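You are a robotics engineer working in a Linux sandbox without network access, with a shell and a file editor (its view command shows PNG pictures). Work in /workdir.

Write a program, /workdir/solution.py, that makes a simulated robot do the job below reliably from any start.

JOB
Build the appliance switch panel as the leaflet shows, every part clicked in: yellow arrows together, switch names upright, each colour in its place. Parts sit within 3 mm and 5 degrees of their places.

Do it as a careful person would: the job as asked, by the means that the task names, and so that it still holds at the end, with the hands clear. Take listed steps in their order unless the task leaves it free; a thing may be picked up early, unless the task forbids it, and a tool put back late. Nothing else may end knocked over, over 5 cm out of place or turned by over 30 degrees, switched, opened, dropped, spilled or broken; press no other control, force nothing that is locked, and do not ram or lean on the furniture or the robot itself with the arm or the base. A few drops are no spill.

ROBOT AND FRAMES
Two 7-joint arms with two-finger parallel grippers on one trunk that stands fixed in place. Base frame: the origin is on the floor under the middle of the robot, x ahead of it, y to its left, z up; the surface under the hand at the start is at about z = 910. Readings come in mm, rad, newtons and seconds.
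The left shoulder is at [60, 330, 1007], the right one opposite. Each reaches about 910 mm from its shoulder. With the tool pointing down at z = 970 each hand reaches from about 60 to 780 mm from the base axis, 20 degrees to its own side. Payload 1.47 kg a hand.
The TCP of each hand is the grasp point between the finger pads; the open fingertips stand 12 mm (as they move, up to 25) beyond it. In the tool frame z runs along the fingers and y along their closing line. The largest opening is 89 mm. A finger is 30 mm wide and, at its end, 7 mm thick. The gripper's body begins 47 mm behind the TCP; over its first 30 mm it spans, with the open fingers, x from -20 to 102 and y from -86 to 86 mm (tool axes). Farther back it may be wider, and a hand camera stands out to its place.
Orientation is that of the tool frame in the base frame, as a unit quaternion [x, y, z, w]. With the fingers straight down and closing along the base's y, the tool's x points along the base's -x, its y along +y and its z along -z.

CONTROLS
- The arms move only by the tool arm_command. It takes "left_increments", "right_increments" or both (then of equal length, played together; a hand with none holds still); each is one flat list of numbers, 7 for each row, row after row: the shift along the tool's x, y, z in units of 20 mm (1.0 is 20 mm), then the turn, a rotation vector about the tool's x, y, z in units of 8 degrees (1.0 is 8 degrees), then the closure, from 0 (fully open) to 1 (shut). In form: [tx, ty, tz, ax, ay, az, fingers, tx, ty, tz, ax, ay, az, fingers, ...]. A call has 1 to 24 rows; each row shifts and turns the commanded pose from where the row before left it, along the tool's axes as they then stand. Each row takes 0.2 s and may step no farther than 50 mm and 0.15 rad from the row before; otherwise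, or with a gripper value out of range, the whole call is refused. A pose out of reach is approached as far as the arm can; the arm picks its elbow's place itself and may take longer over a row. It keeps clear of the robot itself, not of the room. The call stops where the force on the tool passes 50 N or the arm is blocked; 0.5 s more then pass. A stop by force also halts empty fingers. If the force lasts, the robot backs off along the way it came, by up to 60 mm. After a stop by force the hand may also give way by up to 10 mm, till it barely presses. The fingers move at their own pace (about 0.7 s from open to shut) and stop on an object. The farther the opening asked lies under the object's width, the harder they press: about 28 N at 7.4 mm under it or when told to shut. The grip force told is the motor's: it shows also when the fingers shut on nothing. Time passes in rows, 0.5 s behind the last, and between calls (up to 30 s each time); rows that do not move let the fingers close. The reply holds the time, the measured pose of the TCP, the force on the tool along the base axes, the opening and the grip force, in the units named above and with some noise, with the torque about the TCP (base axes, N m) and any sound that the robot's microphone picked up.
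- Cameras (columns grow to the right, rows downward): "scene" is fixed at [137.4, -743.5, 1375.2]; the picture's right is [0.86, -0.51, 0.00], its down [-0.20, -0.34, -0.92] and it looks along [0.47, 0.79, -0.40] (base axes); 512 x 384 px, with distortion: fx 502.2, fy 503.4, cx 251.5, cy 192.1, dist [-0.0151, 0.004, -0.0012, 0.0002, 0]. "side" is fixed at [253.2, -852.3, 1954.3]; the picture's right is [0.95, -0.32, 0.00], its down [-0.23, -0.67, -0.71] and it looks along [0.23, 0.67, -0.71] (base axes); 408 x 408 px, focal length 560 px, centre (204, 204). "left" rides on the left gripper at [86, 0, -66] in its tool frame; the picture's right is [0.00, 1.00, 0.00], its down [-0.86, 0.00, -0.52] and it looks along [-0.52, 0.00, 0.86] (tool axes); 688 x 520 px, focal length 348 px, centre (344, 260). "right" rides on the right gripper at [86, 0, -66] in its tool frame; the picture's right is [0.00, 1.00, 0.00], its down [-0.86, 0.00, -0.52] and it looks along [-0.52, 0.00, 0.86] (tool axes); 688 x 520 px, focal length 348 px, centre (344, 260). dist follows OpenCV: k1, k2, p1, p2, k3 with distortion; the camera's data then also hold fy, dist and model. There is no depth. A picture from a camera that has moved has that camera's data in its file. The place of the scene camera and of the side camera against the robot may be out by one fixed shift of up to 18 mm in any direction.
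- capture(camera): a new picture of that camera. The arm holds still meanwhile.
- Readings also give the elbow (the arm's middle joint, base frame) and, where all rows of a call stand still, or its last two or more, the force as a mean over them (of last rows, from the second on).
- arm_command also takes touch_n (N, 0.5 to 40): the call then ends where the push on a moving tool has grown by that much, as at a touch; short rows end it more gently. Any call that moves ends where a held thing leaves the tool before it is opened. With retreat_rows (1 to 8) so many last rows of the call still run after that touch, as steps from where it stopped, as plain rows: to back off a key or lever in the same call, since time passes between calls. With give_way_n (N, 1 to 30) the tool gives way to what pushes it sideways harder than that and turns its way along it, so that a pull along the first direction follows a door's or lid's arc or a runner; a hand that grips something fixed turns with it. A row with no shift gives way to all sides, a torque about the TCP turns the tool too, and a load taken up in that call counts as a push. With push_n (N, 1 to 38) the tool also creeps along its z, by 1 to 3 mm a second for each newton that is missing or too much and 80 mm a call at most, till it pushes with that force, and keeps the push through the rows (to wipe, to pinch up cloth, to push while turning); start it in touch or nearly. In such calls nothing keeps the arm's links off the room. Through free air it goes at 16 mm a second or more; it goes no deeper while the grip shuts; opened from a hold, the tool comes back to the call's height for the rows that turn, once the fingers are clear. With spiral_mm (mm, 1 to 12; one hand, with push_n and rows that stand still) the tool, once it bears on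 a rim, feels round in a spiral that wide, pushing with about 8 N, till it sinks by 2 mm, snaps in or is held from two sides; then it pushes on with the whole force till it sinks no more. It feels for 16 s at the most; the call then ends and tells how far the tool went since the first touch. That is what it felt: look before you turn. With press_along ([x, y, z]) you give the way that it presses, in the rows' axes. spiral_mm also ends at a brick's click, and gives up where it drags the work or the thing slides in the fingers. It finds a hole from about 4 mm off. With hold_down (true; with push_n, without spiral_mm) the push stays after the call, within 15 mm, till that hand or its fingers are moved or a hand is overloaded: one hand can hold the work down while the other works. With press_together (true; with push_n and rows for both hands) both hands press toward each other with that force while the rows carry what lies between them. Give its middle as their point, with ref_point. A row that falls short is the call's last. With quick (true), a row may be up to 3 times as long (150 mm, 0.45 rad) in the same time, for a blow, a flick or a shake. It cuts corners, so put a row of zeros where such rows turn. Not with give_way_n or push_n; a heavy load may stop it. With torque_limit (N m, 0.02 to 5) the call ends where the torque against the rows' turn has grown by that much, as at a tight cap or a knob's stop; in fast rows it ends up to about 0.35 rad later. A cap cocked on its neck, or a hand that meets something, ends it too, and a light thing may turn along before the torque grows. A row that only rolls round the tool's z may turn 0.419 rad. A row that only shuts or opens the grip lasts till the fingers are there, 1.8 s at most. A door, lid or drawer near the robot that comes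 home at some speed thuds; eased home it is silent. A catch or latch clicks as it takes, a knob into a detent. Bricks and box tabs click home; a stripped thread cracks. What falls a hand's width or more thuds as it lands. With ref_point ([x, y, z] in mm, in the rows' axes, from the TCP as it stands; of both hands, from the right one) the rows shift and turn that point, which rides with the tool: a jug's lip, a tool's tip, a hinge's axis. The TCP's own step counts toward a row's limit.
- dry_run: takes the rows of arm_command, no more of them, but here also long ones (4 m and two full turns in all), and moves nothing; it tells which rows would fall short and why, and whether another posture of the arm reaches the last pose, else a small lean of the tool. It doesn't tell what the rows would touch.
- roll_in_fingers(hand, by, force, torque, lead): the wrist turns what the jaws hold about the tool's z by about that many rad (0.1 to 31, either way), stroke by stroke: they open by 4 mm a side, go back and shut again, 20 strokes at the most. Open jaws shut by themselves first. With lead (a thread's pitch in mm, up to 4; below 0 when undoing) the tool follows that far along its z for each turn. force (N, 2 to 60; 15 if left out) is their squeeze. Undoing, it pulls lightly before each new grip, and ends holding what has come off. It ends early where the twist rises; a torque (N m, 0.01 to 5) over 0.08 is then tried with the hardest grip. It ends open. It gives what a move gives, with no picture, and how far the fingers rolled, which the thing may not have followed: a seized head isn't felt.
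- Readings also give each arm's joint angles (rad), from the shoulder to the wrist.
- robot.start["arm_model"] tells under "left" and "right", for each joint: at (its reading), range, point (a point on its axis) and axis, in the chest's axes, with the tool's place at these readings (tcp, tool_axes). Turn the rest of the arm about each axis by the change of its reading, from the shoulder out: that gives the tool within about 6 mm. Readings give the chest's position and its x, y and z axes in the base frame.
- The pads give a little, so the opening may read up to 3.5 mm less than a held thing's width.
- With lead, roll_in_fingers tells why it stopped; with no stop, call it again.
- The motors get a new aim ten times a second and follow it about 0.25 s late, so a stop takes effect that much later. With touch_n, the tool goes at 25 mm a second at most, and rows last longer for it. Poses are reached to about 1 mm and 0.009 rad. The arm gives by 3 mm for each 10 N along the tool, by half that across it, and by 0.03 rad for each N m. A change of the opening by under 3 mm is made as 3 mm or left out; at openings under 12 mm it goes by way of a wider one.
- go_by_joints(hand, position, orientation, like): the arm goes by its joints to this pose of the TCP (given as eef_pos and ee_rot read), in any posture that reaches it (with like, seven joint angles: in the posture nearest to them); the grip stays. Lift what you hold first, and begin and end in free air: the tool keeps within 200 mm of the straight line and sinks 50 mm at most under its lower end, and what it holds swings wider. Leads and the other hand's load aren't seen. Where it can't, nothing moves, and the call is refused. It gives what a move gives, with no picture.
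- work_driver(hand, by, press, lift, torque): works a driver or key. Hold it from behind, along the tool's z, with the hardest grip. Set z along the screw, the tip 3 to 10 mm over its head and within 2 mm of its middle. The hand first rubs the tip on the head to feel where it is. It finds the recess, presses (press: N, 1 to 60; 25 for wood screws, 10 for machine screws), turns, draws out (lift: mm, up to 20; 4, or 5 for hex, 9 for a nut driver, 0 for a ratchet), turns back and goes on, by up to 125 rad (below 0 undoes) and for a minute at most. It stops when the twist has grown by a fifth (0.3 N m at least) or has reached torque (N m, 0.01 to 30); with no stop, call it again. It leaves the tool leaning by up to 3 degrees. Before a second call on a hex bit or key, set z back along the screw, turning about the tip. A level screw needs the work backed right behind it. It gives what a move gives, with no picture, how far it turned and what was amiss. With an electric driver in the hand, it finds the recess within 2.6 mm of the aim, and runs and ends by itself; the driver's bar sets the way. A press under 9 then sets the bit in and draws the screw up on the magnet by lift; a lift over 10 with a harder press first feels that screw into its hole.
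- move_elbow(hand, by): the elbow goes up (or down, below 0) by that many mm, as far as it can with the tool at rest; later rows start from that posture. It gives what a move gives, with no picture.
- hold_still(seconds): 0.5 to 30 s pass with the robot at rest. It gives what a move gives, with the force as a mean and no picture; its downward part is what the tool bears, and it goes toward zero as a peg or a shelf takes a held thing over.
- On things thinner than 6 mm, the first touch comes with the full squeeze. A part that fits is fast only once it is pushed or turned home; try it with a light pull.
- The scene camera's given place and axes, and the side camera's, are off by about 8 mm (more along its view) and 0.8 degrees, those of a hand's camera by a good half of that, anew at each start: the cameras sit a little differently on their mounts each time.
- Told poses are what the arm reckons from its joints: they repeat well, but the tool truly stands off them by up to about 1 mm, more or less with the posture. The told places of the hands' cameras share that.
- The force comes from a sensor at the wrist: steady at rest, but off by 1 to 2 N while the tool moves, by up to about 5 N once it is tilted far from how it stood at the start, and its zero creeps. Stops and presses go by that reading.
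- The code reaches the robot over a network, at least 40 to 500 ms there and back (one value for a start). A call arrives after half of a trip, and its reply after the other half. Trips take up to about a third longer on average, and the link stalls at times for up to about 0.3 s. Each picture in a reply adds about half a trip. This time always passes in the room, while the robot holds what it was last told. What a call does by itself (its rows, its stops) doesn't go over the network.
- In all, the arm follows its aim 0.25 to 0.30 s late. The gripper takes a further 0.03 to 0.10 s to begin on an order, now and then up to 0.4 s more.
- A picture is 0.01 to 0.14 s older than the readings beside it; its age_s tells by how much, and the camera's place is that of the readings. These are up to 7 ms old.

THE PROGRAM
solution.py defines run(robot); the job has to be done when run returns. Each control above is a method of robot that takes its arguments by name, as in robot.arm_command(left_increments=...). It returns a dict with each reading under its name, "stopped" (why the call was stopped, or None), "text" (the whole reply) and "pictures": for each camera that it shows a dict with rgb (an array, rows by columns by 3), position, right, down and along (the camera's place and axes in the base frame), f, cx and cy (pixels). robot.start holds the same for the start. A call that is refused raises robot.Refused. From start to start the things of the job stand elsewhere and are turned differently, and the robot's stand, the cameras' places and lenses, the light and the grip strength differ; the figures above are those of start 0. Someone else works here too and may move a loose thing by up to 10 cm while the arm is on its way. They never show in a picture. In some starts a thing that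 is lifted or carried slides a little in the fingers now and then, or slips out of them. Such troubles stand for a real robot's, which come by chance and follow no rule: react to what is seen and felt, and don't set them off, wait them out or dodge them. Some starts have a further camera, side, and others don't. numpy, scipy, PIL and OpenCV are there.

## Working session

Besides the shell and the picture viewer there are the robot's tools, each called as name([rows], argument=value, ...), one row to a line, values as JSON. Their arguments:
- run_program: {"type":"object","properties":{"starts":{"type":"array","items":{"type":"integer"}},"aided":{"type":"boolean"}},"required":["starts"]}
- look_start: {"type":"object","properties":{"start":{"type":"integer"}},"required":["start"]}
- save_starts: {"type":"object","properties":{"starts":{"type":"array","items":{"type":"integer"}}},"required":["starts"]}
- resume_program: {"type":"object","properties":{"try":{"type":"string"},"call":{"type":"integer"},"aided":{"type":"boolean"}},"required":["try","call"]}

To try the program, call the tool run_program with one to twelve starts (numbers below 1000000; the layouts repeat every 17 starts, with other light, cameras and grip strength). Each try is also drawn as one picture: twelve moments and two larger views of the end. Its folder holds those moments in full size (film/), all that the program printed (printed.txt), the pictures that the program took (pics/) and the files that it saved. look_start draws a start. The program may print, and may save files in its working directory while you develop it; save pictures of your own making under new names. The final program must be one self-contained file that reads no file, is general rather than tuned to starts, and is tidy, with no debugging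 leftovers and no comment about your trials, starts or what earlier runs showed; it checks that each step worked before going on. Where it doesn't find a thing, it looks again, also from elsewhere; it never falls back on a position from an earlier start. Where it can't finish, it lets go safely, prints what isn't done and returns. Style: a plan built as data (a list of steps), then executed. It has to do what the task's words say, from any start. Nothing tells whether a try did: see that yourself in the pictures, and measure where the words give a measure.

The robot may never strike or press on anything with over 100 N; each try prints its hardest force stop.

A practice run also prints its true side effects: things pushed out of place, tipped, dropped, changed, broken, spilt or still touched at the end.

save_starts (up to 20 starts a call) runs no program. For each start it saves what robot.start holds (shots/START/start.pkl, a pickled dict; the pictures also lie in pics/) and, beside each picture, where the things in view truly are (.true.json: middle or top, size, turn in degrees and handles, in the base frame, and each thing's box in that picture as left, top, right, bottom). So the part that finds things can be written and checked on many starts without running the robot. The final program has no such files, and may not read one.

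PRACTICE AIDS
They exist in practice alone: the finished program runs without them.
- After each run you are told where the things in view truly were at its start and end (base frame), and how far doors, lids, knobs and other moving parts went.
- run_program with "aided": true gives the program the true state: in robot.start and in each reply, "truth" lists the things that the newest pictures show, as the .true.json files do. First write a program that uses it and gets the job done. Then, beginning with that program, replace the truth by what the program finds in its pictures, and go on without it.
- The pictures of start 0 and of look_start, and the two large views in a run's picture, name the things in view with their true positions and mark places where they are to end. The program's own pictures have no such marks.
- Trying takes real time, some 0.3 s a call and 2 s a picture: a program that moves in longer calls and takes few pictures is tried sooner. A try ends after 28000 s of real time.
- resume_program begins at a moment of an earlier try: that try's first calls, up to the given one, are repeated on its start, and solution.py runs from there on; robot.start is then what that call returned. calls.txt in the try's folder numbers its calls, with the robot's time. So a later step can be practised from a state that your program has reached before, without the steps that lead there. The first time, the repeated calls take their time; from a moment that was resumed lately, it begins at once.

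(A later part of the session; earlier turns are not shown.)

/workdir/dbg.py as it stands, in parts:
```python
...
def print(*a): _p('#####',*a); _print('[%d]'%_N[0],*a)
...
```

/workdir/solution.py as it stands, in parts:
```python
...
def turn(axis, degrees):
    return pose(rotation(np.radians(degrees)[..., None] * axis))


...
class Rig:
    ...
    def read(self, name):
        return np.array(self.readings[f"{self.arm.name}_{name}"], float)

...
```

run_program(starts=[122,123,124,125,126,127], aided=false)

```text
start 122: the program ran to its end; ended at 1250 s after 798 calls; force stops 0; side effects: none; picture: runs/039_start122/film.png
truly, at the start (base frame, mm): back box block middle [456.0, 22.0, 960.0], turned -3.0 degrees; grid frame middle [521.0, 257.0, 935.0], turned -88.0 degrees; red switch module middle [652.0, 437.0, 922.0], turned 83.0 degrees; blue switch module middle [717.0, 84.0, 928.0], turned 3.0 degrees; black switch module middle [676.0, 215.0, 931.0], turned 50.0 degrees; fuse module middle [653.0, 38.0, 931.0], turned -14.0 degrees; fuse module middle [703.0, -157.0, 931.0], turned 120.0 degrees; fuse module middle [661.0, -321.0, 928.0], turned -88.0 degrees; face plate middle [537.0, -168.0, 938.0], turned -88.0 degrees; brown fuse carrier middle [507.0, 420.0, 921.0], turned 90.0 degrees; black fuse carrier middle [661.0, 362.0, 926.0], turned -144.0 degrees; red fuse carrier middle [600.0, 443.0, 917.0], turned -54.0 degrees; switch parts board middle [569.0, 48.0, 921.0], turned -88.0 degrees
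truly, at the end (base frame, mm): back box block middle [464.0, 19.0, 960.0], turned 0.0 degrees; grid frame middle [463.0, 19.0, 1000.0], turned 0.0 degrees; red switch module middle [438.0, 52.0, 997.0], turned 0.0 degrees; blue switch module middle [463.0, 52.0, 997.0], turned 0.0 degrees; black switch module middle [488.0, 52.0, 998.0], turned 1.0 degrees; fuse module middle [439.0, -14.0, 995.0], turned -180.0 degrees; fuse module middle [489.0, -14.0, 996.0], turned -179.0 degrees; fuse module middle [464.0, -14.0, 995.0], turned -180.0 degrees; face plate middle [463.0, 19.0, 1008.0], turned -179.0 degrees; brown fuse carrier middle [438.0, -14.0, 1012.0], turned 180.0 degrees; black fuse carrier middle [463.0, -14.0, 1013.0], turned 180.0 degrees; red fuse carrier middle [488.0, -14.0, 1013.0], turned -180.0 degrees
The grid frame is clicked in.
The red switch is clicked in.
The blue switch is clicked in.
The black switch is clicked in.
The fuse module is clicked in.
The fuse module is clicked in.
The fuse module is clicked in.
The face plate is clicked in.
The brown fuse carrier is clicked in.
The black fuse carrier is clicked in.
The red fuse carrier is clicked in.
The panel is built.

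start 123: the program ran to its end; ended at 1591 s after 787 calls; force stops 0; side effects: none; picture: runs/039_start123/film.png
truly, at the start (base frame, mm): back box block middle [536.0, 87.0, 961.0], turned 1.0 degrees; grid frame middle [529.0, 311.0, 935.0], turned -93.0 degrees; red switch module middle [701.0, 349.0, 931.0], turned -4.0 degrees; blue switch module middle [655.0, 243.0, 939.0], turned -93.0 degrees; black switch module middle [686.0, 290.0, 931.0], turned 48.0 degrees; fuse module middle [681.0, -13.0, 931.0], turned -22.0 degrees; fuse module middle [686.0, 178.0, 931.0], turned 134.0 degrees; fuse module middle [659.0, -169.0, 931.0], turned 172.0 degrees; face plate middle [505.0, -114.0, 938.0], turned -93.0 degrees; brown fuse carrier middle [584.0, 472.0, 917.0], turned -29.0 degrees; black fuse carrier middle [691.0, 500.0, 917.0], turned -172.0 degrees; red fuse carrier middle [575.0, 524.0, 917.0], turned 63.0 degrees; switch parts board middle [557.0, 99.0, 921.0], turned -93.0 degrees
truly, at the end (base frame, mm): back box block middle [533.0, 83.0, 961.0], turned 1.0 degrees; grid frame middle [533.0, 83.0, 1002.0], turned 0.0 degrees; red switch module middle [508.0, 116.0, 998.0], turned 0.0 degrees; blue switch module middle [533.0, 116.0, 998.0], turned 0.0 degrees; black switch module middle [558.0, 117.0, 998.0], turned 0.0 degrees; fuse module middle [533.0, 50.0, 997.0], turned -180.0 degrees; fuse module middle [558.0, 51.0, 997.0], turned -179.0 degrees; fuse module middle [508.0, 50.0, 997.0], turned 180.0 degrees; face plate middle [533.0, 83.0, 1009.0], turned 0.0 degrees; brown fuse carrier middle [508.0, 50.0, 1014.0], turned 178.0 degrees; black fuse carrier middle [533.0, 50.0, 1014.0], turned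 -180.0 degrees; red fuse carrier middle [558.0, 51.0, 1014.0], turned -179.0 degrees
The grid frame is clicked in.
The red switch is clicked in.
The blue switch is clicked in.
The black switch is clicked in.
The fuse module is clicked in.
The fuse module is clicked in.
The fuse module is clicked in.
The face plate is clicked in.
The brown fuse carrier is clicked in.
The black fuse carrier is clicked in.
The red fuse carrier is clicked in.
The panel is built.

start 124: the program ran to its end; ended at 1806 s after 917 calls; force stops 0; side effects: none; picture: runs/039_start124/film.png
truly, at the start (base frame, mm): back box block middle [473.0, -68.0, 961.0], turned 92.0 degrees; grid frame middle [556.0, 160.0, 935.0], turned -90.0 degrees; red switch module middle [618.0, 356.0, 922.0], turned 167.0 degrees; blue switch module middle [664.0, 53.0, 931.0], turned -97.0 degrees; black switch module middle [738.0, -141.0, 930.0], turned 1.0 degrees; fuse module middle [711.0, -70.0, 931.0], turned 180.0 degrees; fuse module middle [698.0, -256.0, 931.0], turned 127.0 degrees; fuse module middle [748.0, -402.0, 927.0], turned -4.0 degrees; face plate middle [556.0, -265.0, 938.0], turned -90.0 degrees; brown fuse carrier middle [515.0, 362.0, 917.0], turned 144.0 degrees; black fuse carrier middle [661.0, 324.0, 917.0], turned -165.0 degrees; red fuse carrier middle [745.0, 289.0, 921.0], turned -9.0 degrees; switch parts board middle [596.0, -50.0, 921.0], turned -90.0 degrees
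truly, at the end (base frame, mm): back box block middle [470.0, -75.0, 961.0], turned 90.0 degrees; grid frame middle [470.0, -75.0, 1002.0], turned 90.0 degrees; red switch module middle [437.0, -100.0, 998.0], turned 90.0 degrees; blue switch module middle [437.0, -75.0, 998.0], turned 91.0 degrees; black switch module middle [437.0, -50.0, 998.0], turned 90.0 degrees; fuse module middle [503.0, -75.0, 997.0], turned -90.0 degrees; fuse module middle [503.0, -100.0, 997.0], turned -90.0 degrees; fuse module middle [503.0, -50.0, 997.0], turned -90.0 degrees; face plate middle [470.0, -75.0, 1009.0], turned -91.0 degrees; brown fuse carrier middle [503.0, -100.0, 1014.0], turned -89.0 degrees; black fuse carrier middle [503.0, -75.0, 1014.0], turned -90.0 degrees; red fuse carrier middle [503.0, -50.0, 1014.0], turned -89.0 degrees
The grid frame is clicked in.
The red switch is clicked in.
Setback: the blue switch is not where it was.
The blue switch is clicked in.
The black switch is clicked in.
The fuse module is clicked in.
The fuse module is clicked in.
The fuse module is clicked in.
The face plate is clicked in.
The brown fuse carrier is clicked in.
The black fuse carrier is clicked in.
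The red fuse carrier is clicked in.
The panel is built.

start 125: the program ran to its end; ended at 1568 s after 970 calls; force stops 0; side effects: none; picture: runs/039_start125/film.png
truly, at the start (base frame, mm): back box block middle [536.0, 68.0, 961.0], turned -175.0 degrees; grid frame middle [556.0, 260.0, 935.0], turned -90.0 degrees; red switch module middle [718.0, 301.0, 931.0], turned -26.0 degrees; blue switch module middle [729.0, -52.0, 931.0], turned 67.0 degrees; black switch module middle [746.0, 210.0, 928.0], turned 0.0 degrees; fuse module middle [662.0, -91.0, 931.0], turned -162.0 degrees; fuse module middle [661.0, -151.0, 931.0], turned 171.0 degrees; fuse module middle [710.0, -196.0, 931.0], turned 136.0 degrees; face plate middle [556.0, -165.0, 938.0], turned -90.0 degrees; brown fuse carrier middle [678.0, 366.0, 926.0], turned -161.0 degrees; black fuse carrier middle [500.0, 436.0, 917.0], turned 168.0 degrees; red fuse carrier middle [600.0, 428.0, 917.0], turned -154.0 degrees; switch parts board middle [596.0, 50.0, 921.0], turned -90.0 degrees
truly, at the end (base frame, mm): back box block middle [535.0, 80.0, 961.0], turned -175.0 degrees; grid frame middle [535.0, 80.0, 1002.0], turned -174.0 degrees; red switch module middle [563.0, 50.0, 998.0], turned -175.0 degrees; blue switch module middle [538.0, 48.0, 998.0], turned -175.0 degrees; black switch module middle [514.0, 45.0, 998.0], turned -175.0 degrees; fuse module middle [557.0, 116.0, 997.0], turned -175.0 degrees; fuse module middle [532.0, 113.0, 997.0], turned 6.0 degrees; fuse module middle [507.0, 111.0, 997.0], turned 4.0 degrees; face plate middle [535.0, 80.0, 1009.0], turned 6.0 degrees; brown fuse carrier middle [557.0, 115.0, 1014.0], turned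 6.0 degrees; black fuse carrier middle [532.0, 113.0, 1014.0], turned 5.0 degrees; red fuse carrier middle [507.0, 111.0, 1014.0], turned 4.0 degrees
The grid frame is clicked in.
The red switch is clicked in.
Setback: the part is not where it was.
The blue switch is clicked in.
The black switch is clicked in.
The fuse module is clicked in.
The fuse module is clicked in.
The fuse module is clicked in.
The face plate is clicked in.
The brown fuse carrier is clicked in.
The black fuse carrier is clicked in.
The red fuse carrier is clicked in.
The panel is built.

start 126: the program ran to its end; ended at 1244 s after 718 calls; force stops 0; side effects: none; picture: runs/039_start126/film.png
truly, at the start (base frame, mm): back box block middle [590.0, -19.0, 961.0], turned 166.0 degrees; grid frame middle [543.0, 205.0, 935.0], turned -91.0 degrees; red switch module middle [545.0, 396.0, 922.0], turned 143.0 degrees; blue switch module middle [735.0, 162.0, 927.0], turned -1.0 degrees; black switch module middle [673.0, 202.0, 939.0], turned -91.0 degrees; fuse module middle [664.0, -163.0, 937.0], turned -91.0 degrees; fuse module middle [720.0, -220.0, 928.0], turned -1.0 degrees; fuse module middle [548.0, -328.0, 931.0], turned -177.0 degrees; face plate middle [532.0, -220.0, 938.0], turned -91.0 degrees; brown fuse carrier middle [698.0, 320.0, 926.0], turned 96.0 degrees; black fuse carrier middle [672.0, 398.0, 917.0], turned -87.0 degrees; red fuse carrier middle [576.0, 301.0, 926.0], turned 8.0 degrees; switch parts board middle [578.0, -6.0, 921.0], turned -91.0 degrees
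truly, at the end (base frame, mm): back box block middle [593.0, -16.0, 961.0], turned 165.0 degrees; grid frame middle [593.0, -16.0, 1002.0], turned 165.0 degrees; red switch module middle [608.0, -54.0, 998.0], turned 165.0 degrees; blue switch module middle [584.0, -48.0, 998.0], turned 165.0 degrees; black switch module middle [560.0, -41.0, 998.0], turned 165.0 degrees; fuse module middle [625.0, 10.0, 997.0], turned 164.0 degrees; fuse module middle [601.0, 16.0, 997.0], turned -15.0 degrees; fuse module middle [577.0, 23.0, 997.0], turned -15.0 degrees; face plate middle [593.0, -16.0, 1009.0], turned -15.0 degrees; brown fuse carrier middle [625.0, 9.0, 1014.0], turned -15.0 degrees; black fuse carrier middle [601.0, 16.0, 1014.0], turned -14.0 degrees; red fuse carrier middle [577.0, 22.0, 1014.0], turned -15.0 degrees
The grid frame is clicked in.
The red switch is clicked in.
The blue switch is clicked in.
The black switch is clicked in.
The fuse module is clicked in.
The fuse module is clicked in.
The fuse module is clicked in.
The face plate is clicked in.
The brown fuse carrier is clicked in.
The black fuse carrier is clicked in.
The red fuse carrier is clicked in.
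The panel is built.

start 127: the program ran to its end; ended at 1159 s after 724 calls; force stops 0; side effects: none; picture: runs/039_start127/film.png
truly, at the start (base frame, mm): back box block middle [598.0, -30.0, 961.0], turned -70.0 degrees; grid frame middle [520.0, 178.0, 935.0], turned -86.0 degrees; red switch module middle [688.0, 391.0, 922.0], turned -120.0 degrees; blue switch module middle [654.0, 126.0, 939.0], turned -86.0 degrees; black switch module middle [650.0, 186.0, 939.0], turned -86.0 degrees; fuse module middle [674.0, -178.0, 937.0], turned -86.0 degrees; fuse module middle [737.0, -220.0, 928.0], turned 4.0 degrees; fuse module middle [565.0, -355.0, 931.0], turned -106.0 degrees; face plate middle [548.0, -246.0, 938.0], turned -86.0 degrees; brown fuse carrier middle [590.0, 391.0, 917.0], turned 179.0 degrees; black fuse carrier middle [517.0, 397.0, 917.0], turned 100.0 degrees; red fuse carrier middle [520.0, 428.0, 917.0], turned -134.0 degrees; switch parts board middle [574.0, -29.0, 921.0], turned -86.0 degrees
truly, at the end (base frame, mm): back box block middle [585.0, -17.0, 961.0], turned -75.0 degrees; grid frame middle [585.0, -17.0, 1002.0], turned -75.0 degrees; red switch module middle [610.0, 16.0, 998.0], turned -75.0 degrees; blue switch module middle [617.0, -8.0, 998.0], turned -75.0 degrees; black switch module middle [623.0, -32.0, 998.0], turned -75.0 degrees; fuse module middle [553.0, -25.0, 997.0], turned -75.0 degrees; fuse module middle [560.0, -49.0, 997.0], turned 105.0 degrees; fuse module middle [547.0, -1.0, 997.0], turned 105.0 degrees; face plate middle [585.0, -17.0, 1009.0], turned 105.0 degrees; brown fuse carrier middle [547.0, -1.0, 1014.0], turned 106.0 degrees; black fuse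 carrier middle [553.0, -25.0, 1014.0], turned 107.0 degrees; red fuse carrier middle [560.0, -49.0, 1014.0], turned 105.0 degrees
The grid frame is clicked in.
The red switch is clicked in.
The blue switch is clicked in.
The black switch is clicked in.
The fuse module is clicked in.
The fuse module is clicked in.
The fuse module is clicked in.
The face plate is clicked in.
The brown fuse carrier is clicked in.
The black fuse carrier is clicked in.
Setback: the part slipped out of the fingers.
The red fuse carrier is clicked in.
The panel is built.
```

```bash
cd /workdir; md5sum solution.py runs/038_start116/solution.py runs/039_start127/solution.py; cat > chk.py <<'E'
import numpy as np
# true end poses as reported: box, frame, red, blue, black, three fuse modules (in seat order), plate, brown, black, red carrier
D={
116:[(624,-56,164),(624,-56,165),(640,-95,164),(616,-88,165),(591,-82,165),(657,-31,165),(633,-25,165),(609,-18,-16),(624,-56,-15),(657,-31,167),(633,-24,-15),(609,-18,-15)],
117:[(565,-44,-91),(565,-44,-90),(599,-19,-91),(598,-44,-91),(598,-69,-90),(533,-19,-90),(532,-44,89),(532,-69,90),(565,-44,90),(533,-19,91),(533,-44,89),(533,-69,91)],
118:[(443,-44,-5),(441,-44,-5),(419,-9,-5),(444,-11,-5),(469,-13,-6),(413,-74,175),(438,-77,175),(463,-79,175),(440,-44,175),(412,-75,174),(437,-77,175),(462,-79,176)],
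119:[(476,-29,164),(476,-29,164),(491,-68,164),(467,-61,164),(443,-54,164),(509,-4,-17),(485,2,-16),(461,9,-16),(476,-29,-15),(509,-5,164),(485,2,-14),(461,9,164)],
120:[(601,-68,-90),(601,-68,-90),(634,-43,-90),(634,-68,-90),(634,-93,-90),(568,-43,90),(568,-68,90),(568,-93,90),(601,-68,90),(568,-43,-88),(568,-68,92),(568,-93,89)],
121:[(559,-87,175),(559,-87,175),(581,-122,175),(556,-120,175),(531,-118,175),(587,-56,175),(562,-54,-5),(537,-52,-5),(559,-87,-6),(587,-56,-3),(562,-54,-6),(537,-52,-6)],
122:[(464,19,0),(463,19,0),(438,52,0),(463,52,0),(488,52,1),(439,-14,-180),(464,-14,-180),(489,-14,-179),(463,19,-179),(438,-14,180),(463,-14,180),(488,-14,-180)],
123:[(533,83,1),(533,83,0),(508,116,0),(533,116,0),(558,117,0),(508,50,180),(533,50,-180),(558,51,-179),(533,83,0),(508,50,178),(533,50,-180),(558,51,-179)],
124:[(470,-75,90),(470,-75,90),(437,-100,90),(437,-75,91),(437,-50,90),(503,-100,-90),(503,-75,-90),(503,-50,-90),(470,-75,-91),(503,-100,-89),(503,-75,-90),(503,-50,-89)],
125:[(535,80,-175),(535,80,-174),(563,50,-175),(538,48,-175),(514,45,-175),(557,116,-175),(532,113,6),(507,111,4),(535,80,6),(557,115,6),(532,113,5),(507,111,4)],
126:[(593,-16,165),(593,-16,165),(608,-54,165),(584,-48,165),(560,-41,165),(625,10,164),(601,16,-15),(577,23,-15),(593,-16,-15),(625,9,-15),(601,16,-14),(577,22,-15)],
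127:[(585,-17,-75),(585,-17,-75),(610,16,-75),(617,-8,-75),(623,-32,-75),(547,-1,105),(553,-25,-75),(560,-49,105),(585,-17,105),(547,-1,106),(553,-25,107),(560,-49,105)]}
S=np.array([(0,0),(-25,33),(0,33),(25,33),(-25,-33),(0,-33),(25,-33),(0,0),(-25,-33),(0,-33),(25,-33)]); per=np.array([360]*4+[180]*7)
for k,v in D.items():
    v=np.array(v,float); a=np.radians(v[0,2]); R=np.array([[np.cos(a),-np.sin(a)],[np.sin(a),np.cos(a)]])
    off=np.linalg.norm(v[1:,:2]-v[1,:2]-S@R.T,axis=1); turn=np.abs((v[1:,2]-v[0,2]+per/2)%per-per/2)
    print(k,'frame off box %.1f'%np.linalg.norm(v[1,:2]-v[0,:2]),'worst part %.1f mm %.0f deg'%(off.max(),turn.max()))
E
python3 chk.py; ls runs/039_start127/pics | tail -4
```

```text
a9291efa6330a20c1abd1523619312f5  solution.py
a9291efa6330a20c1abd1523619312f5  runs/038_start116/solution.py
a9291efa6330a20c1abd1523619312f5  runs/039_start127/solution.py
116 frame off box 0.0 worst part 1.2 mm 3 deg
117 frame off box 0.0 worst part 1.5 mm 2 deg
118 frame off box 2.0 worst part 1.3 mm 1 deg
119 frame off box 0.0 worst part 0.8 mm 2 deg
120 frame off box 0.0 worst part 0.0 mm 2 deg
121 frame off box 0.0 worst part 0.4 mm 2 deg
122 frame off box 1.0 worst part 1.0 mm 1 deg
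123 frame off box 0.0 worst part 0.8 mm 3 deg
124 frame off box 0.0 worst part 0.0 mm 1 deg
125 frame off box 0.0 worst part 1.0 mm 1 deg
126 frame off box 0.0 worst part 0.9 mm 1 deg
127 frame off box 0.0 worst part 0.8 mm 2 deg
754_right.json
754_right.png
763_right.json
763_right.png
```

View /workdir/runs/039_start127/film.png

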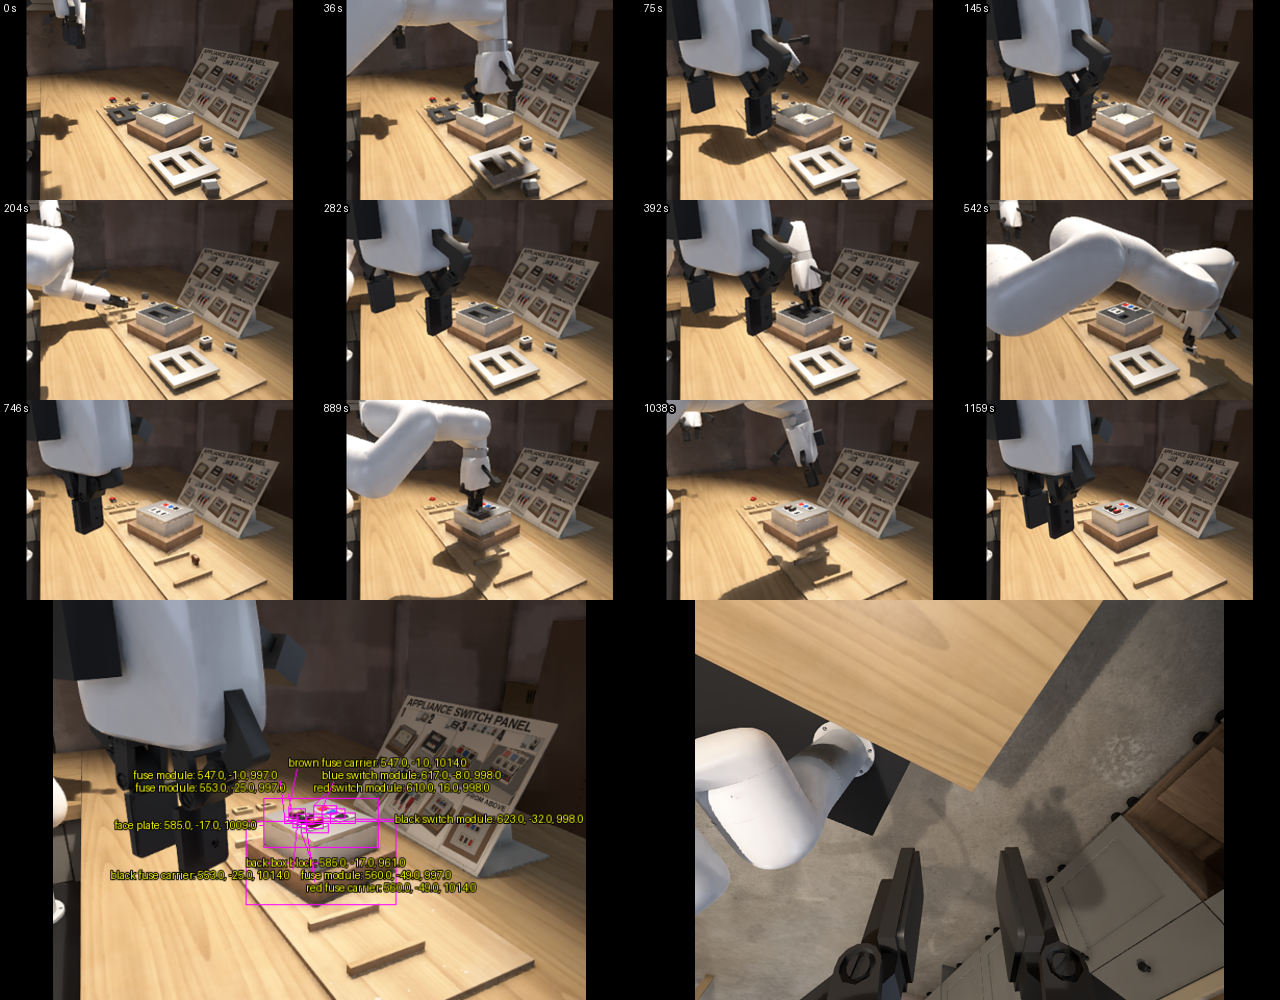

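run_program(starts=[128,129,130,131,132], aided=false)

```text
start 128: the program ran to its end; ended at 1814 s after 966 calls; force stops 0; side effects: none; picture: runs/040_start128/film.png
truly, at the start (base frame, mm): back box block middle [515.0, -51.0, 961.0], turned 173.0 degrees; grid frame middle [561.0, 154.0, 935.0], turned -92.0 degrees; red switch module middle [711.0, 296.0, 931.0], turned 63.0 degrees; blue switch module middle [721.0, -110.0, 931.0], turned 152.0 degrees; black switch module middle [717.0, -49.0, 931.0], turned -104.0 degrees; fuse module middle [699.0, -212.0, 931.0], turned 161.0 degrees; fuse module middle [653.0, -156.0, 931.0], turned 92.0 degrees; fuse module middle [737.0, -344.0, 927.0], turned -2.0 degrees; face plate middle [549.0, -270.0, 938.0], turned -92.0 degrees; brown fuse carrier middle [549.0, 357.0, 917.0], turned -144.0 degrees; black fuse carrier middle [655.0, 200.0, 926.0], turned -176.0 degrees; red fuse carrier middle [627.0, 341.0, 917.0], turned -118.0 degrees; switch parts board middle [595.0, -57.0, 921.0], turned -92.0 degrees
truly, at the end (base frame, mm): back box block middle [520.0, -48.0, 961.0], turned 175.0 degrees; grid frame middle [520.0, -48.0, 1002.0], turned 175.0 degrees; red switch module middle [542.0, -83.0, 998.0], turned 175.0 degrees; blue switch module middle [517.0, -80.0, 998.0], turned 174.0 degrees; black switch module middle [492.0, -78.0, 998.0], turned 176.0 degrees; fuse module middle [523.0, -15.0, 997.0], turned 175.0 degrees; fuse module middle [548.0, -17.0, 997.0], turned -5.0 degrees; fuse module middle [499.0, -12.0, 997.0], turned -6.0 degrees; face plate middle [520.0, -48.0, 1009.0], turned -5.0 degrees; brown fuse carrier middle [548.0, -17.0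, 1014.0], turned -4.0 degrees; black fuse carrier middle [523.0, -15.0, 1014.0], turned -6.0 degrees; red fuse carrier middle [499.0, -13.0, 1014.0], turned -7.0 degrees
The grid frame is clicked in.
The red switch is clicked in.
The blue switch is clicked in.
The black switch is clicked in.
The fuse module is clicked in.
Setback: the part slipped out of the fingers.
The fuse module is clicked in.
The fuse module is clicked in.
The face plate is clicked in.
The brown fuse carrier is clicked in.
The black fuse carrier is clicked in.
The red fuse carrier is clicked in.
The panel is built.

start 129: the program ran to its end; ended at 1302 s after 768 calls; force stops 0; side effects: none; picture: runs/040_start129/film.png
truly, at the start (base frame, mm): back box block middle [516.0, 15.0, 961.0], turned 0.0 degrees; grid frame middle [552.0, 202.0, 935.0], turned -97.0 degrees; red switch module middle [583.0, 423.0, 922.0], turned 17.0 degrees; blue switch module middle [716.0, 158.0, 931.0], turned 15.0 degrees; black switch module middle [689.0, 16.0, 931.0], turned 122.0 degrees; fuse module middle [683.0, -178.0, 931.0], turned 43.0 degrees; fuse module middle [686.0, 104.0, 931.0], turned 81.0 degrees; fuse module middle [596.0, -356.0, 931.0], turned 19.0 degrees; face plate middle [503.0, -220.0, 938.0], turned -97.0 degrees; brown fuse carrier middle [638.0, 358.0, 917.0], turned 82.0 degrees; black fuse carrier middle [624.0, 287.0, 926.0], turned 104.0 degrees; red fuse carrier middle [648.0, 427.0, 917.0], turned 103.0 degrees; switch parts board middle [568.0, -11.0, 921.0], turned -97.0 degrees
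truly, at the end (base frame, mm): back box block middle [512.0, 22.0, 961.0], turned 2.0 degrees; grid frame middle [512.0, 22.0, 1002.0], turned 2.0 degrees; red switch module middle [486.0, 54.0, 998.0], turned 3.0 degrees; blue switch module middle [511.0, 55.0, 998.0], turned 2.0 degrees; black switch module middle [536.0, 56.0, 998.0], turned 2.0 degrees; fuse module middle [538.0, -10.0, 997.0], turned -178.0 degrees; fuse module middle [489.0, -12.0, 997.0], turned -178.0 degrees; fuse module middle [513.0, -11.0, 997.0], turned -178.0 degrees; face plate middle [512.0, 22.0, 1009.0], turned -177.0 degrees; brown fuse carrier middle [489.0, -12.0, 1014.0], turned -178.0 degrees; black fuse carrier middle [513.0, -11.0, 1014.0], turned -176.0 degrees; red fuse carrier middle [539.0, -9.0, 1014.0], turned -178.0 degrees
The grid frame is clicked in.
The red switch is clicked in.
The blue switch is clicked in.
The black switch is clicked in.
The fuse module is clicked in.
The fuse module is clicked in.
The fuse module is clicked in.
The face plate is clicked in.
The brown fuse carrier is clicked in.
The black fuse carrier is clicked in.
The red fuse carrier is clicked in.
The panel is built.

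start 130: the program ran to its end; ended at 1299 s after 773 calls; force stops 0; side effects: none; picture: runs/040_start130/film.png
truly, at the start (base frame, mm): back box block middle [523.0, 66.0, 961.0], turned -84.0 degrees; grid frame middle [475.0, 272.0, 935.0], turned -84.0 degrees; red switch module middle [618.0, 409.0, 931.0], turned -56.0 degrees; blue switch module middle [650.0, 167.0, 931.0], turned -41.0 degrees; black switch module middle [652.0, 240.0, 931.0], turned -80.0 degrees; fuse module middle [659.0, 61.0, 931.0], turned 137.0 degrees; fuse module middle [675.0, -54.0, 931.0], turned -163.0 degrees; fuse module middle [599.0, -261.0, 931.0], turned 45.0 degrees; face plate middle [522.0, -150.0, 938.0], turned -84.0 degrees; brown fuse carrier middle [619.0, 523.0, 917.0], turned 179.0 degrees; black fuse carrier middle [513.0, 372.0, 926.0], turned -132.0 degrees; red fuse carrier middle [522.0, 483.0, 917.0], turned -39.0 degrees; switch parts board middle [538.0, 68.0, 921.0], turned -84.0 degrees
truly, at the end (base frame, mm): back box block middle [515.0, 67.0, 961.0], turned -89.0 degrees; grid frame middle [515.0, 67.0, 1002.0], turned -89.0 degrees; red switch module middle [548.0, 92.0, 998.0], turned -90.0 degrees; blue switch module middle [548.0, 67.0, 998.0], turned -89.0 degrees; black switch module middle [549.0, 42.0, 998.0], turned -89.0 degrees; fuse module middle [482.0, 67.0, 997.0], turned 91.0 degrees; fuse module middle [483.0, 42.0, 997.0], turned -89.0 degrees; fuse module middle [482.0, 92.0, 997.0], turned 91.0 degrees; face plate middle [515.0, 67.0, 1009.0], turned 91.0 degrees; brown fuse carrier middle [482.0, 92.0, 1014.0], turned 92.0 degrees; black fuse carrier middle [483.0, 66.0, 1014.0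], turned 91.0 degrees; red fuse carrier middle [483.0, 41.0, 1014.0], turned 92.0 degrees
The grid frame is clicked in.
The red switch is clicked in.
The blue switch is clicked in.
The black switch is clicked in.
The fuse module is clicked in.
The fuse module is clicked in.
The fuse module is clicked in.
The face plate is clicked in.
The brown fuse carrier is clicked in.
The black fuse carrier is clicked in.
The red fuse carrier is clicked in.
The panel is built.

start 131: the program ran to its end; ended at 1810 s after 1054 calls; force stops 0; side effects: none; picture: runs/040_start131/film.png
truly, at the start (base frame, mm): back box block middle [578.0, 46.0, 961.0], turned -87.0 degrees; grid frame middle [543.0, 254.0, 935.0], turned -87.0 degrees; red switch module middle [720.0, 422.0, 928.0], turned 57.0 degrees; blue switch module middle [708.0, 127.0, 931.0], turned -20.0 degrees; black switch module middle [695.0, 263.0, 931.0], turned 130.0 degrees; fuse module middle [670.0, -174.0, 931.0], turned 94.0 degrees; fuse module middle [730.0, -144.0, 931.0], turned 109.0 degrees; fuse module middle [712.0, -282.0, 931.0], turned -123.0 degrees; face plate middle [562.0, -170.0, 938.0], turned -87.0 degrees; brown fuse carrier middle [536.0, 423.0, 917.0], turned 76.0 degrees; black fuse carrier middle [542.0, 478.0, 917.0], turned 36.0 degrees; red fuse carrier middle [712.0, 341.0, 926.0], turned -66.0 degrees; switch parts board middle [593.0, 46.0, 921.0], turned -87.0 degrees
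truly, at the end (base frame, mm): back box block middle [576.0, 41.0, 961.0], turned -86.0 degrees; grid frame middle [576.0, 41.0, 1002.0], turned -86.0 degrees; red switch module middle [607.0, 69.0, 998.0], turned -86.0 degrees; blue switch module middle [609.0, 44.0, 998.0], turned -86.0 degrees; black switch module middle [610.0, 19.0, 998.0], turned -86.0 degrees; fuse module middle [541.0, 64.0, 997.0], turned 94.0 degrees; fuse module middle [543.0, 39.0, 997.0], turned 94.0 degrees; fuse module middle [544.0, 14.0, 997.0], turned 94.0 degrees; face plate middle [576.0, 41.0, 1009.0], turned 94.0 degrees; brown fuse carrier middle [541.0, 64.0, 1014.0], turned 93.0 degrees; black fuse carrier middle [543.0, 39.0, 1014.0], turned 93.0 degrees; red fuse carrier middle [545.0, 14.0, 1014.0], turned 94.0 degrees
Setback: the part slipped out of the fingers.
The grid frame is clicked in.
The red switch is clicked in.
The blue switch is clicked in.
The black switch is clicked in.
The fuse module is clicked in.
Setback: the part slipped out of the fingers.
The fuse module is clicked in.
The fuse module is clicked in.
The face plate is clicked in.
The brown fuse carrier is clicked in.
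The black fuse carrier is clicked in.
The red fuse carrier is clicked in.
The panel is built.

start 132: the program ran to its end; ended at 1884 s after 1007 calls; force stops 0; side effects: none; picture: runs/040_start132/film.png
truly, at the start (base frame, mm): back box block middle [581.0, 100.0, 961.0], turned -90.0 degrees; grid frame middle [556.0, 310.0, 935.0], turned -90.0 degrees; red switch module middle [742.0, 380.0, 929.0], turned 0.0 degrees; blue switch module middle [696.0, 244.0, 931.0], turned 5.0 degrees; black switch module middle [716.0, 92.0, 931.0], turned 164.0 degrees; fuse module middle [741.0, 32.0, 928.0], turned 0.0 degrees; fuse module middle [715.0, 169.0, 931.0], turned 132.0 degrees; fuse module middle [653.0, -272.0, 928.0], turned -90.0 degrees; face plate middle [556.0, -115.0, 938.0], turned -90.0 degrees; brown fuse carrier middle [722.0, 473.0, 917.0], turned -92.0 degrees; black fuse carrier middle [682.0, 428.0, 926.0], turned -94.0 degrees; red fuse carrier middle [573.0, 518.0, 917.0], turned -89.0 degrees
truly, at the end (base frame, mm): back box block middle [582.0, 107.0, 961.0], turned -92.0 degrees; grid frame middle [582.0, 107.0, 1002.0], turned -92.0 degrees; red switch module middle [616.0, 131.0, 998.0], turned -92.0 degrees; blue switch module middle [615.0, 106.0, 998.0], turned -92.0 degrees; black switch module middle [614.0, 81.0, 998.0], turned -92.0 degrees; fuse module middle [550.0, 133.0, 997.0], turned 88.0 degrees; fuse module middle [548.0, 83.0, 997.0], turned 88.0 degrees; fuse module middle [549.0, 108.0, 997.0], turned -92.0 degrees; face plate middle [582.0, 107.0, 1009.0], turned -92.0 degrees; brown fuse carrier middle [550.0, 133.0, 1014.0], turned 88.0 degrees; black fuse carrier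 middle [549.0, 108.0, 1014.0], turned 90.0 degrees; red fuse carrier middle [548.0, 83.0, 1014.0], turned 90.0 degrees
The grid frame is clicked in.
The red switch is clicked in.
The blue switch is clicked in.
The black switch is clicked in.
Setback: the part slipped out of the fingers.
The fuse module is clicked in.
The fuse module is clicked in.
The fuse module is clicked in.
Setback: the part slipped out of the fingers.
The face plate is clicked in.
The brown fuse carrier is clicked in.
The black fuse carrier is clicked in.
The red fuse carrier is clicked in.
The panel is built.
```

```bash
cd /workdir; md5sum solution.py runs/040_start132/solution.py; python3 - <<'E'
s=open('chk.py').read()
add='''D.update({
128:[(520,-48,175),(520,-48,175),(542,-83,175),(517,-80,174),(492,-78,176),(548,-17,-5),(523,-15,175),(499,-12,-6),(520,-48,-5),(548,-17,-4),(523,-15,-6),(499,-13,-7)],
129:[(512,22,2),(512,22,2),(486,54,3),(511,55,2),(536,56,2),(489,-12,-178),(513,-11,-178),(538,-10,-178),(512,22,-177),(489,-12,-178),(513,-11,-176),(539,-9,-178)],
130:[(515,67,-89),(515,67,-89),(548,92,-90),(548,67,-89),(549,42,-89),(482,92,91),(482,67,91),(483,42,-89),(515,67,91),(482,92,92),(483,66,91),(483,41,92)],
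131:[(576,41,-86),(576,41,-86),(607,69,-86),(609,44,-86),(610,19,-86),(541,64,94),(543,39,94),(544,14,94),(576,41,94),(541,64,93),(543,39,93),(545,14,94)],
132:[(582,107,-92),(582,107,-92),(616,131,-92),(615,106,-92),(614,81,-92),(550,133,88),(549,108,-92),(548,83,88),(582,107,-92),(550,133,88),(549,108,90),(548,83,90)]})
'''
exec(s.replace('S=np.array',add+'S=np.array'))
E
grep -h Setback runs/03[89]_start*/printed.txt runs/040_start*/printed.txt | sort | uniq -c; grep -l slipped runs/03[89]_start*/printed.txt runs/040_start*/printed.txt; grep -nE 'open\(|pickle|truth|start[0-9]|TODO|debug' solution.py
```

```text
a9291efa6330a20c1abd1523619312f5  solution.py
a9291efa6330a20c1abd1523619312f5  runs/040_start132/solution.py
116 frame off box 0.0 worst part 1.2 mm 3 deg
117 frame off box 0.0 worst part 1.5 mm 2 deg
118 frame off box 2.0 worst part 1.3 mm 1 deg
119 frame off box 0.0 worst part 0.8 mm 2 deg
120 frame off box 0.0 worst part 0.0 mm 2 deg
121 frame off box 0.0 worst part 0.4 mm 2 deg
122 frame off box 1.0 worst part 1.0 mm 1 deg
123 frame off box 0.0 worst part 0.8 mm 3 deg
124 frame off box 0.0 worst part 0.0 mm 1 deg
125 frame off box 0.0 worst part 1.0 mm 1 deg
126 frame off box 0.0 worst part 0.9 mm 1 deg
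127 frame off box 0.0 worst part 0.8 mm 2 deg
128 frame off box 0.0 worst part 1.4 mm 2 deg
129 frame off box 0.0 worst part 1.4 mm 2 deg
130 frame off box 0.0 worst part 1.1 mm 1 deg
131 frame off box 0.0 worst part 0.9 mm 1 deg
132 frame off box 0.0 worst part 0.2 mm 2 deg
      1 Setback: the blue switch is no longer there.
      2 Setback: the blue switch is not where it was.
      1 Setback: the fingers did not close on the part.
      1 Setback: the part is not where it was.
      8 Setback: the part slipped out of the fingers.
runs/038_start118/printed.txt
runs/038_start121/printed.txt
runs/039_start127/printed.txt
runs/040_start128/printed.txt
runs/040_start131/printed.txt
runs/040_start132/printed.txt
```

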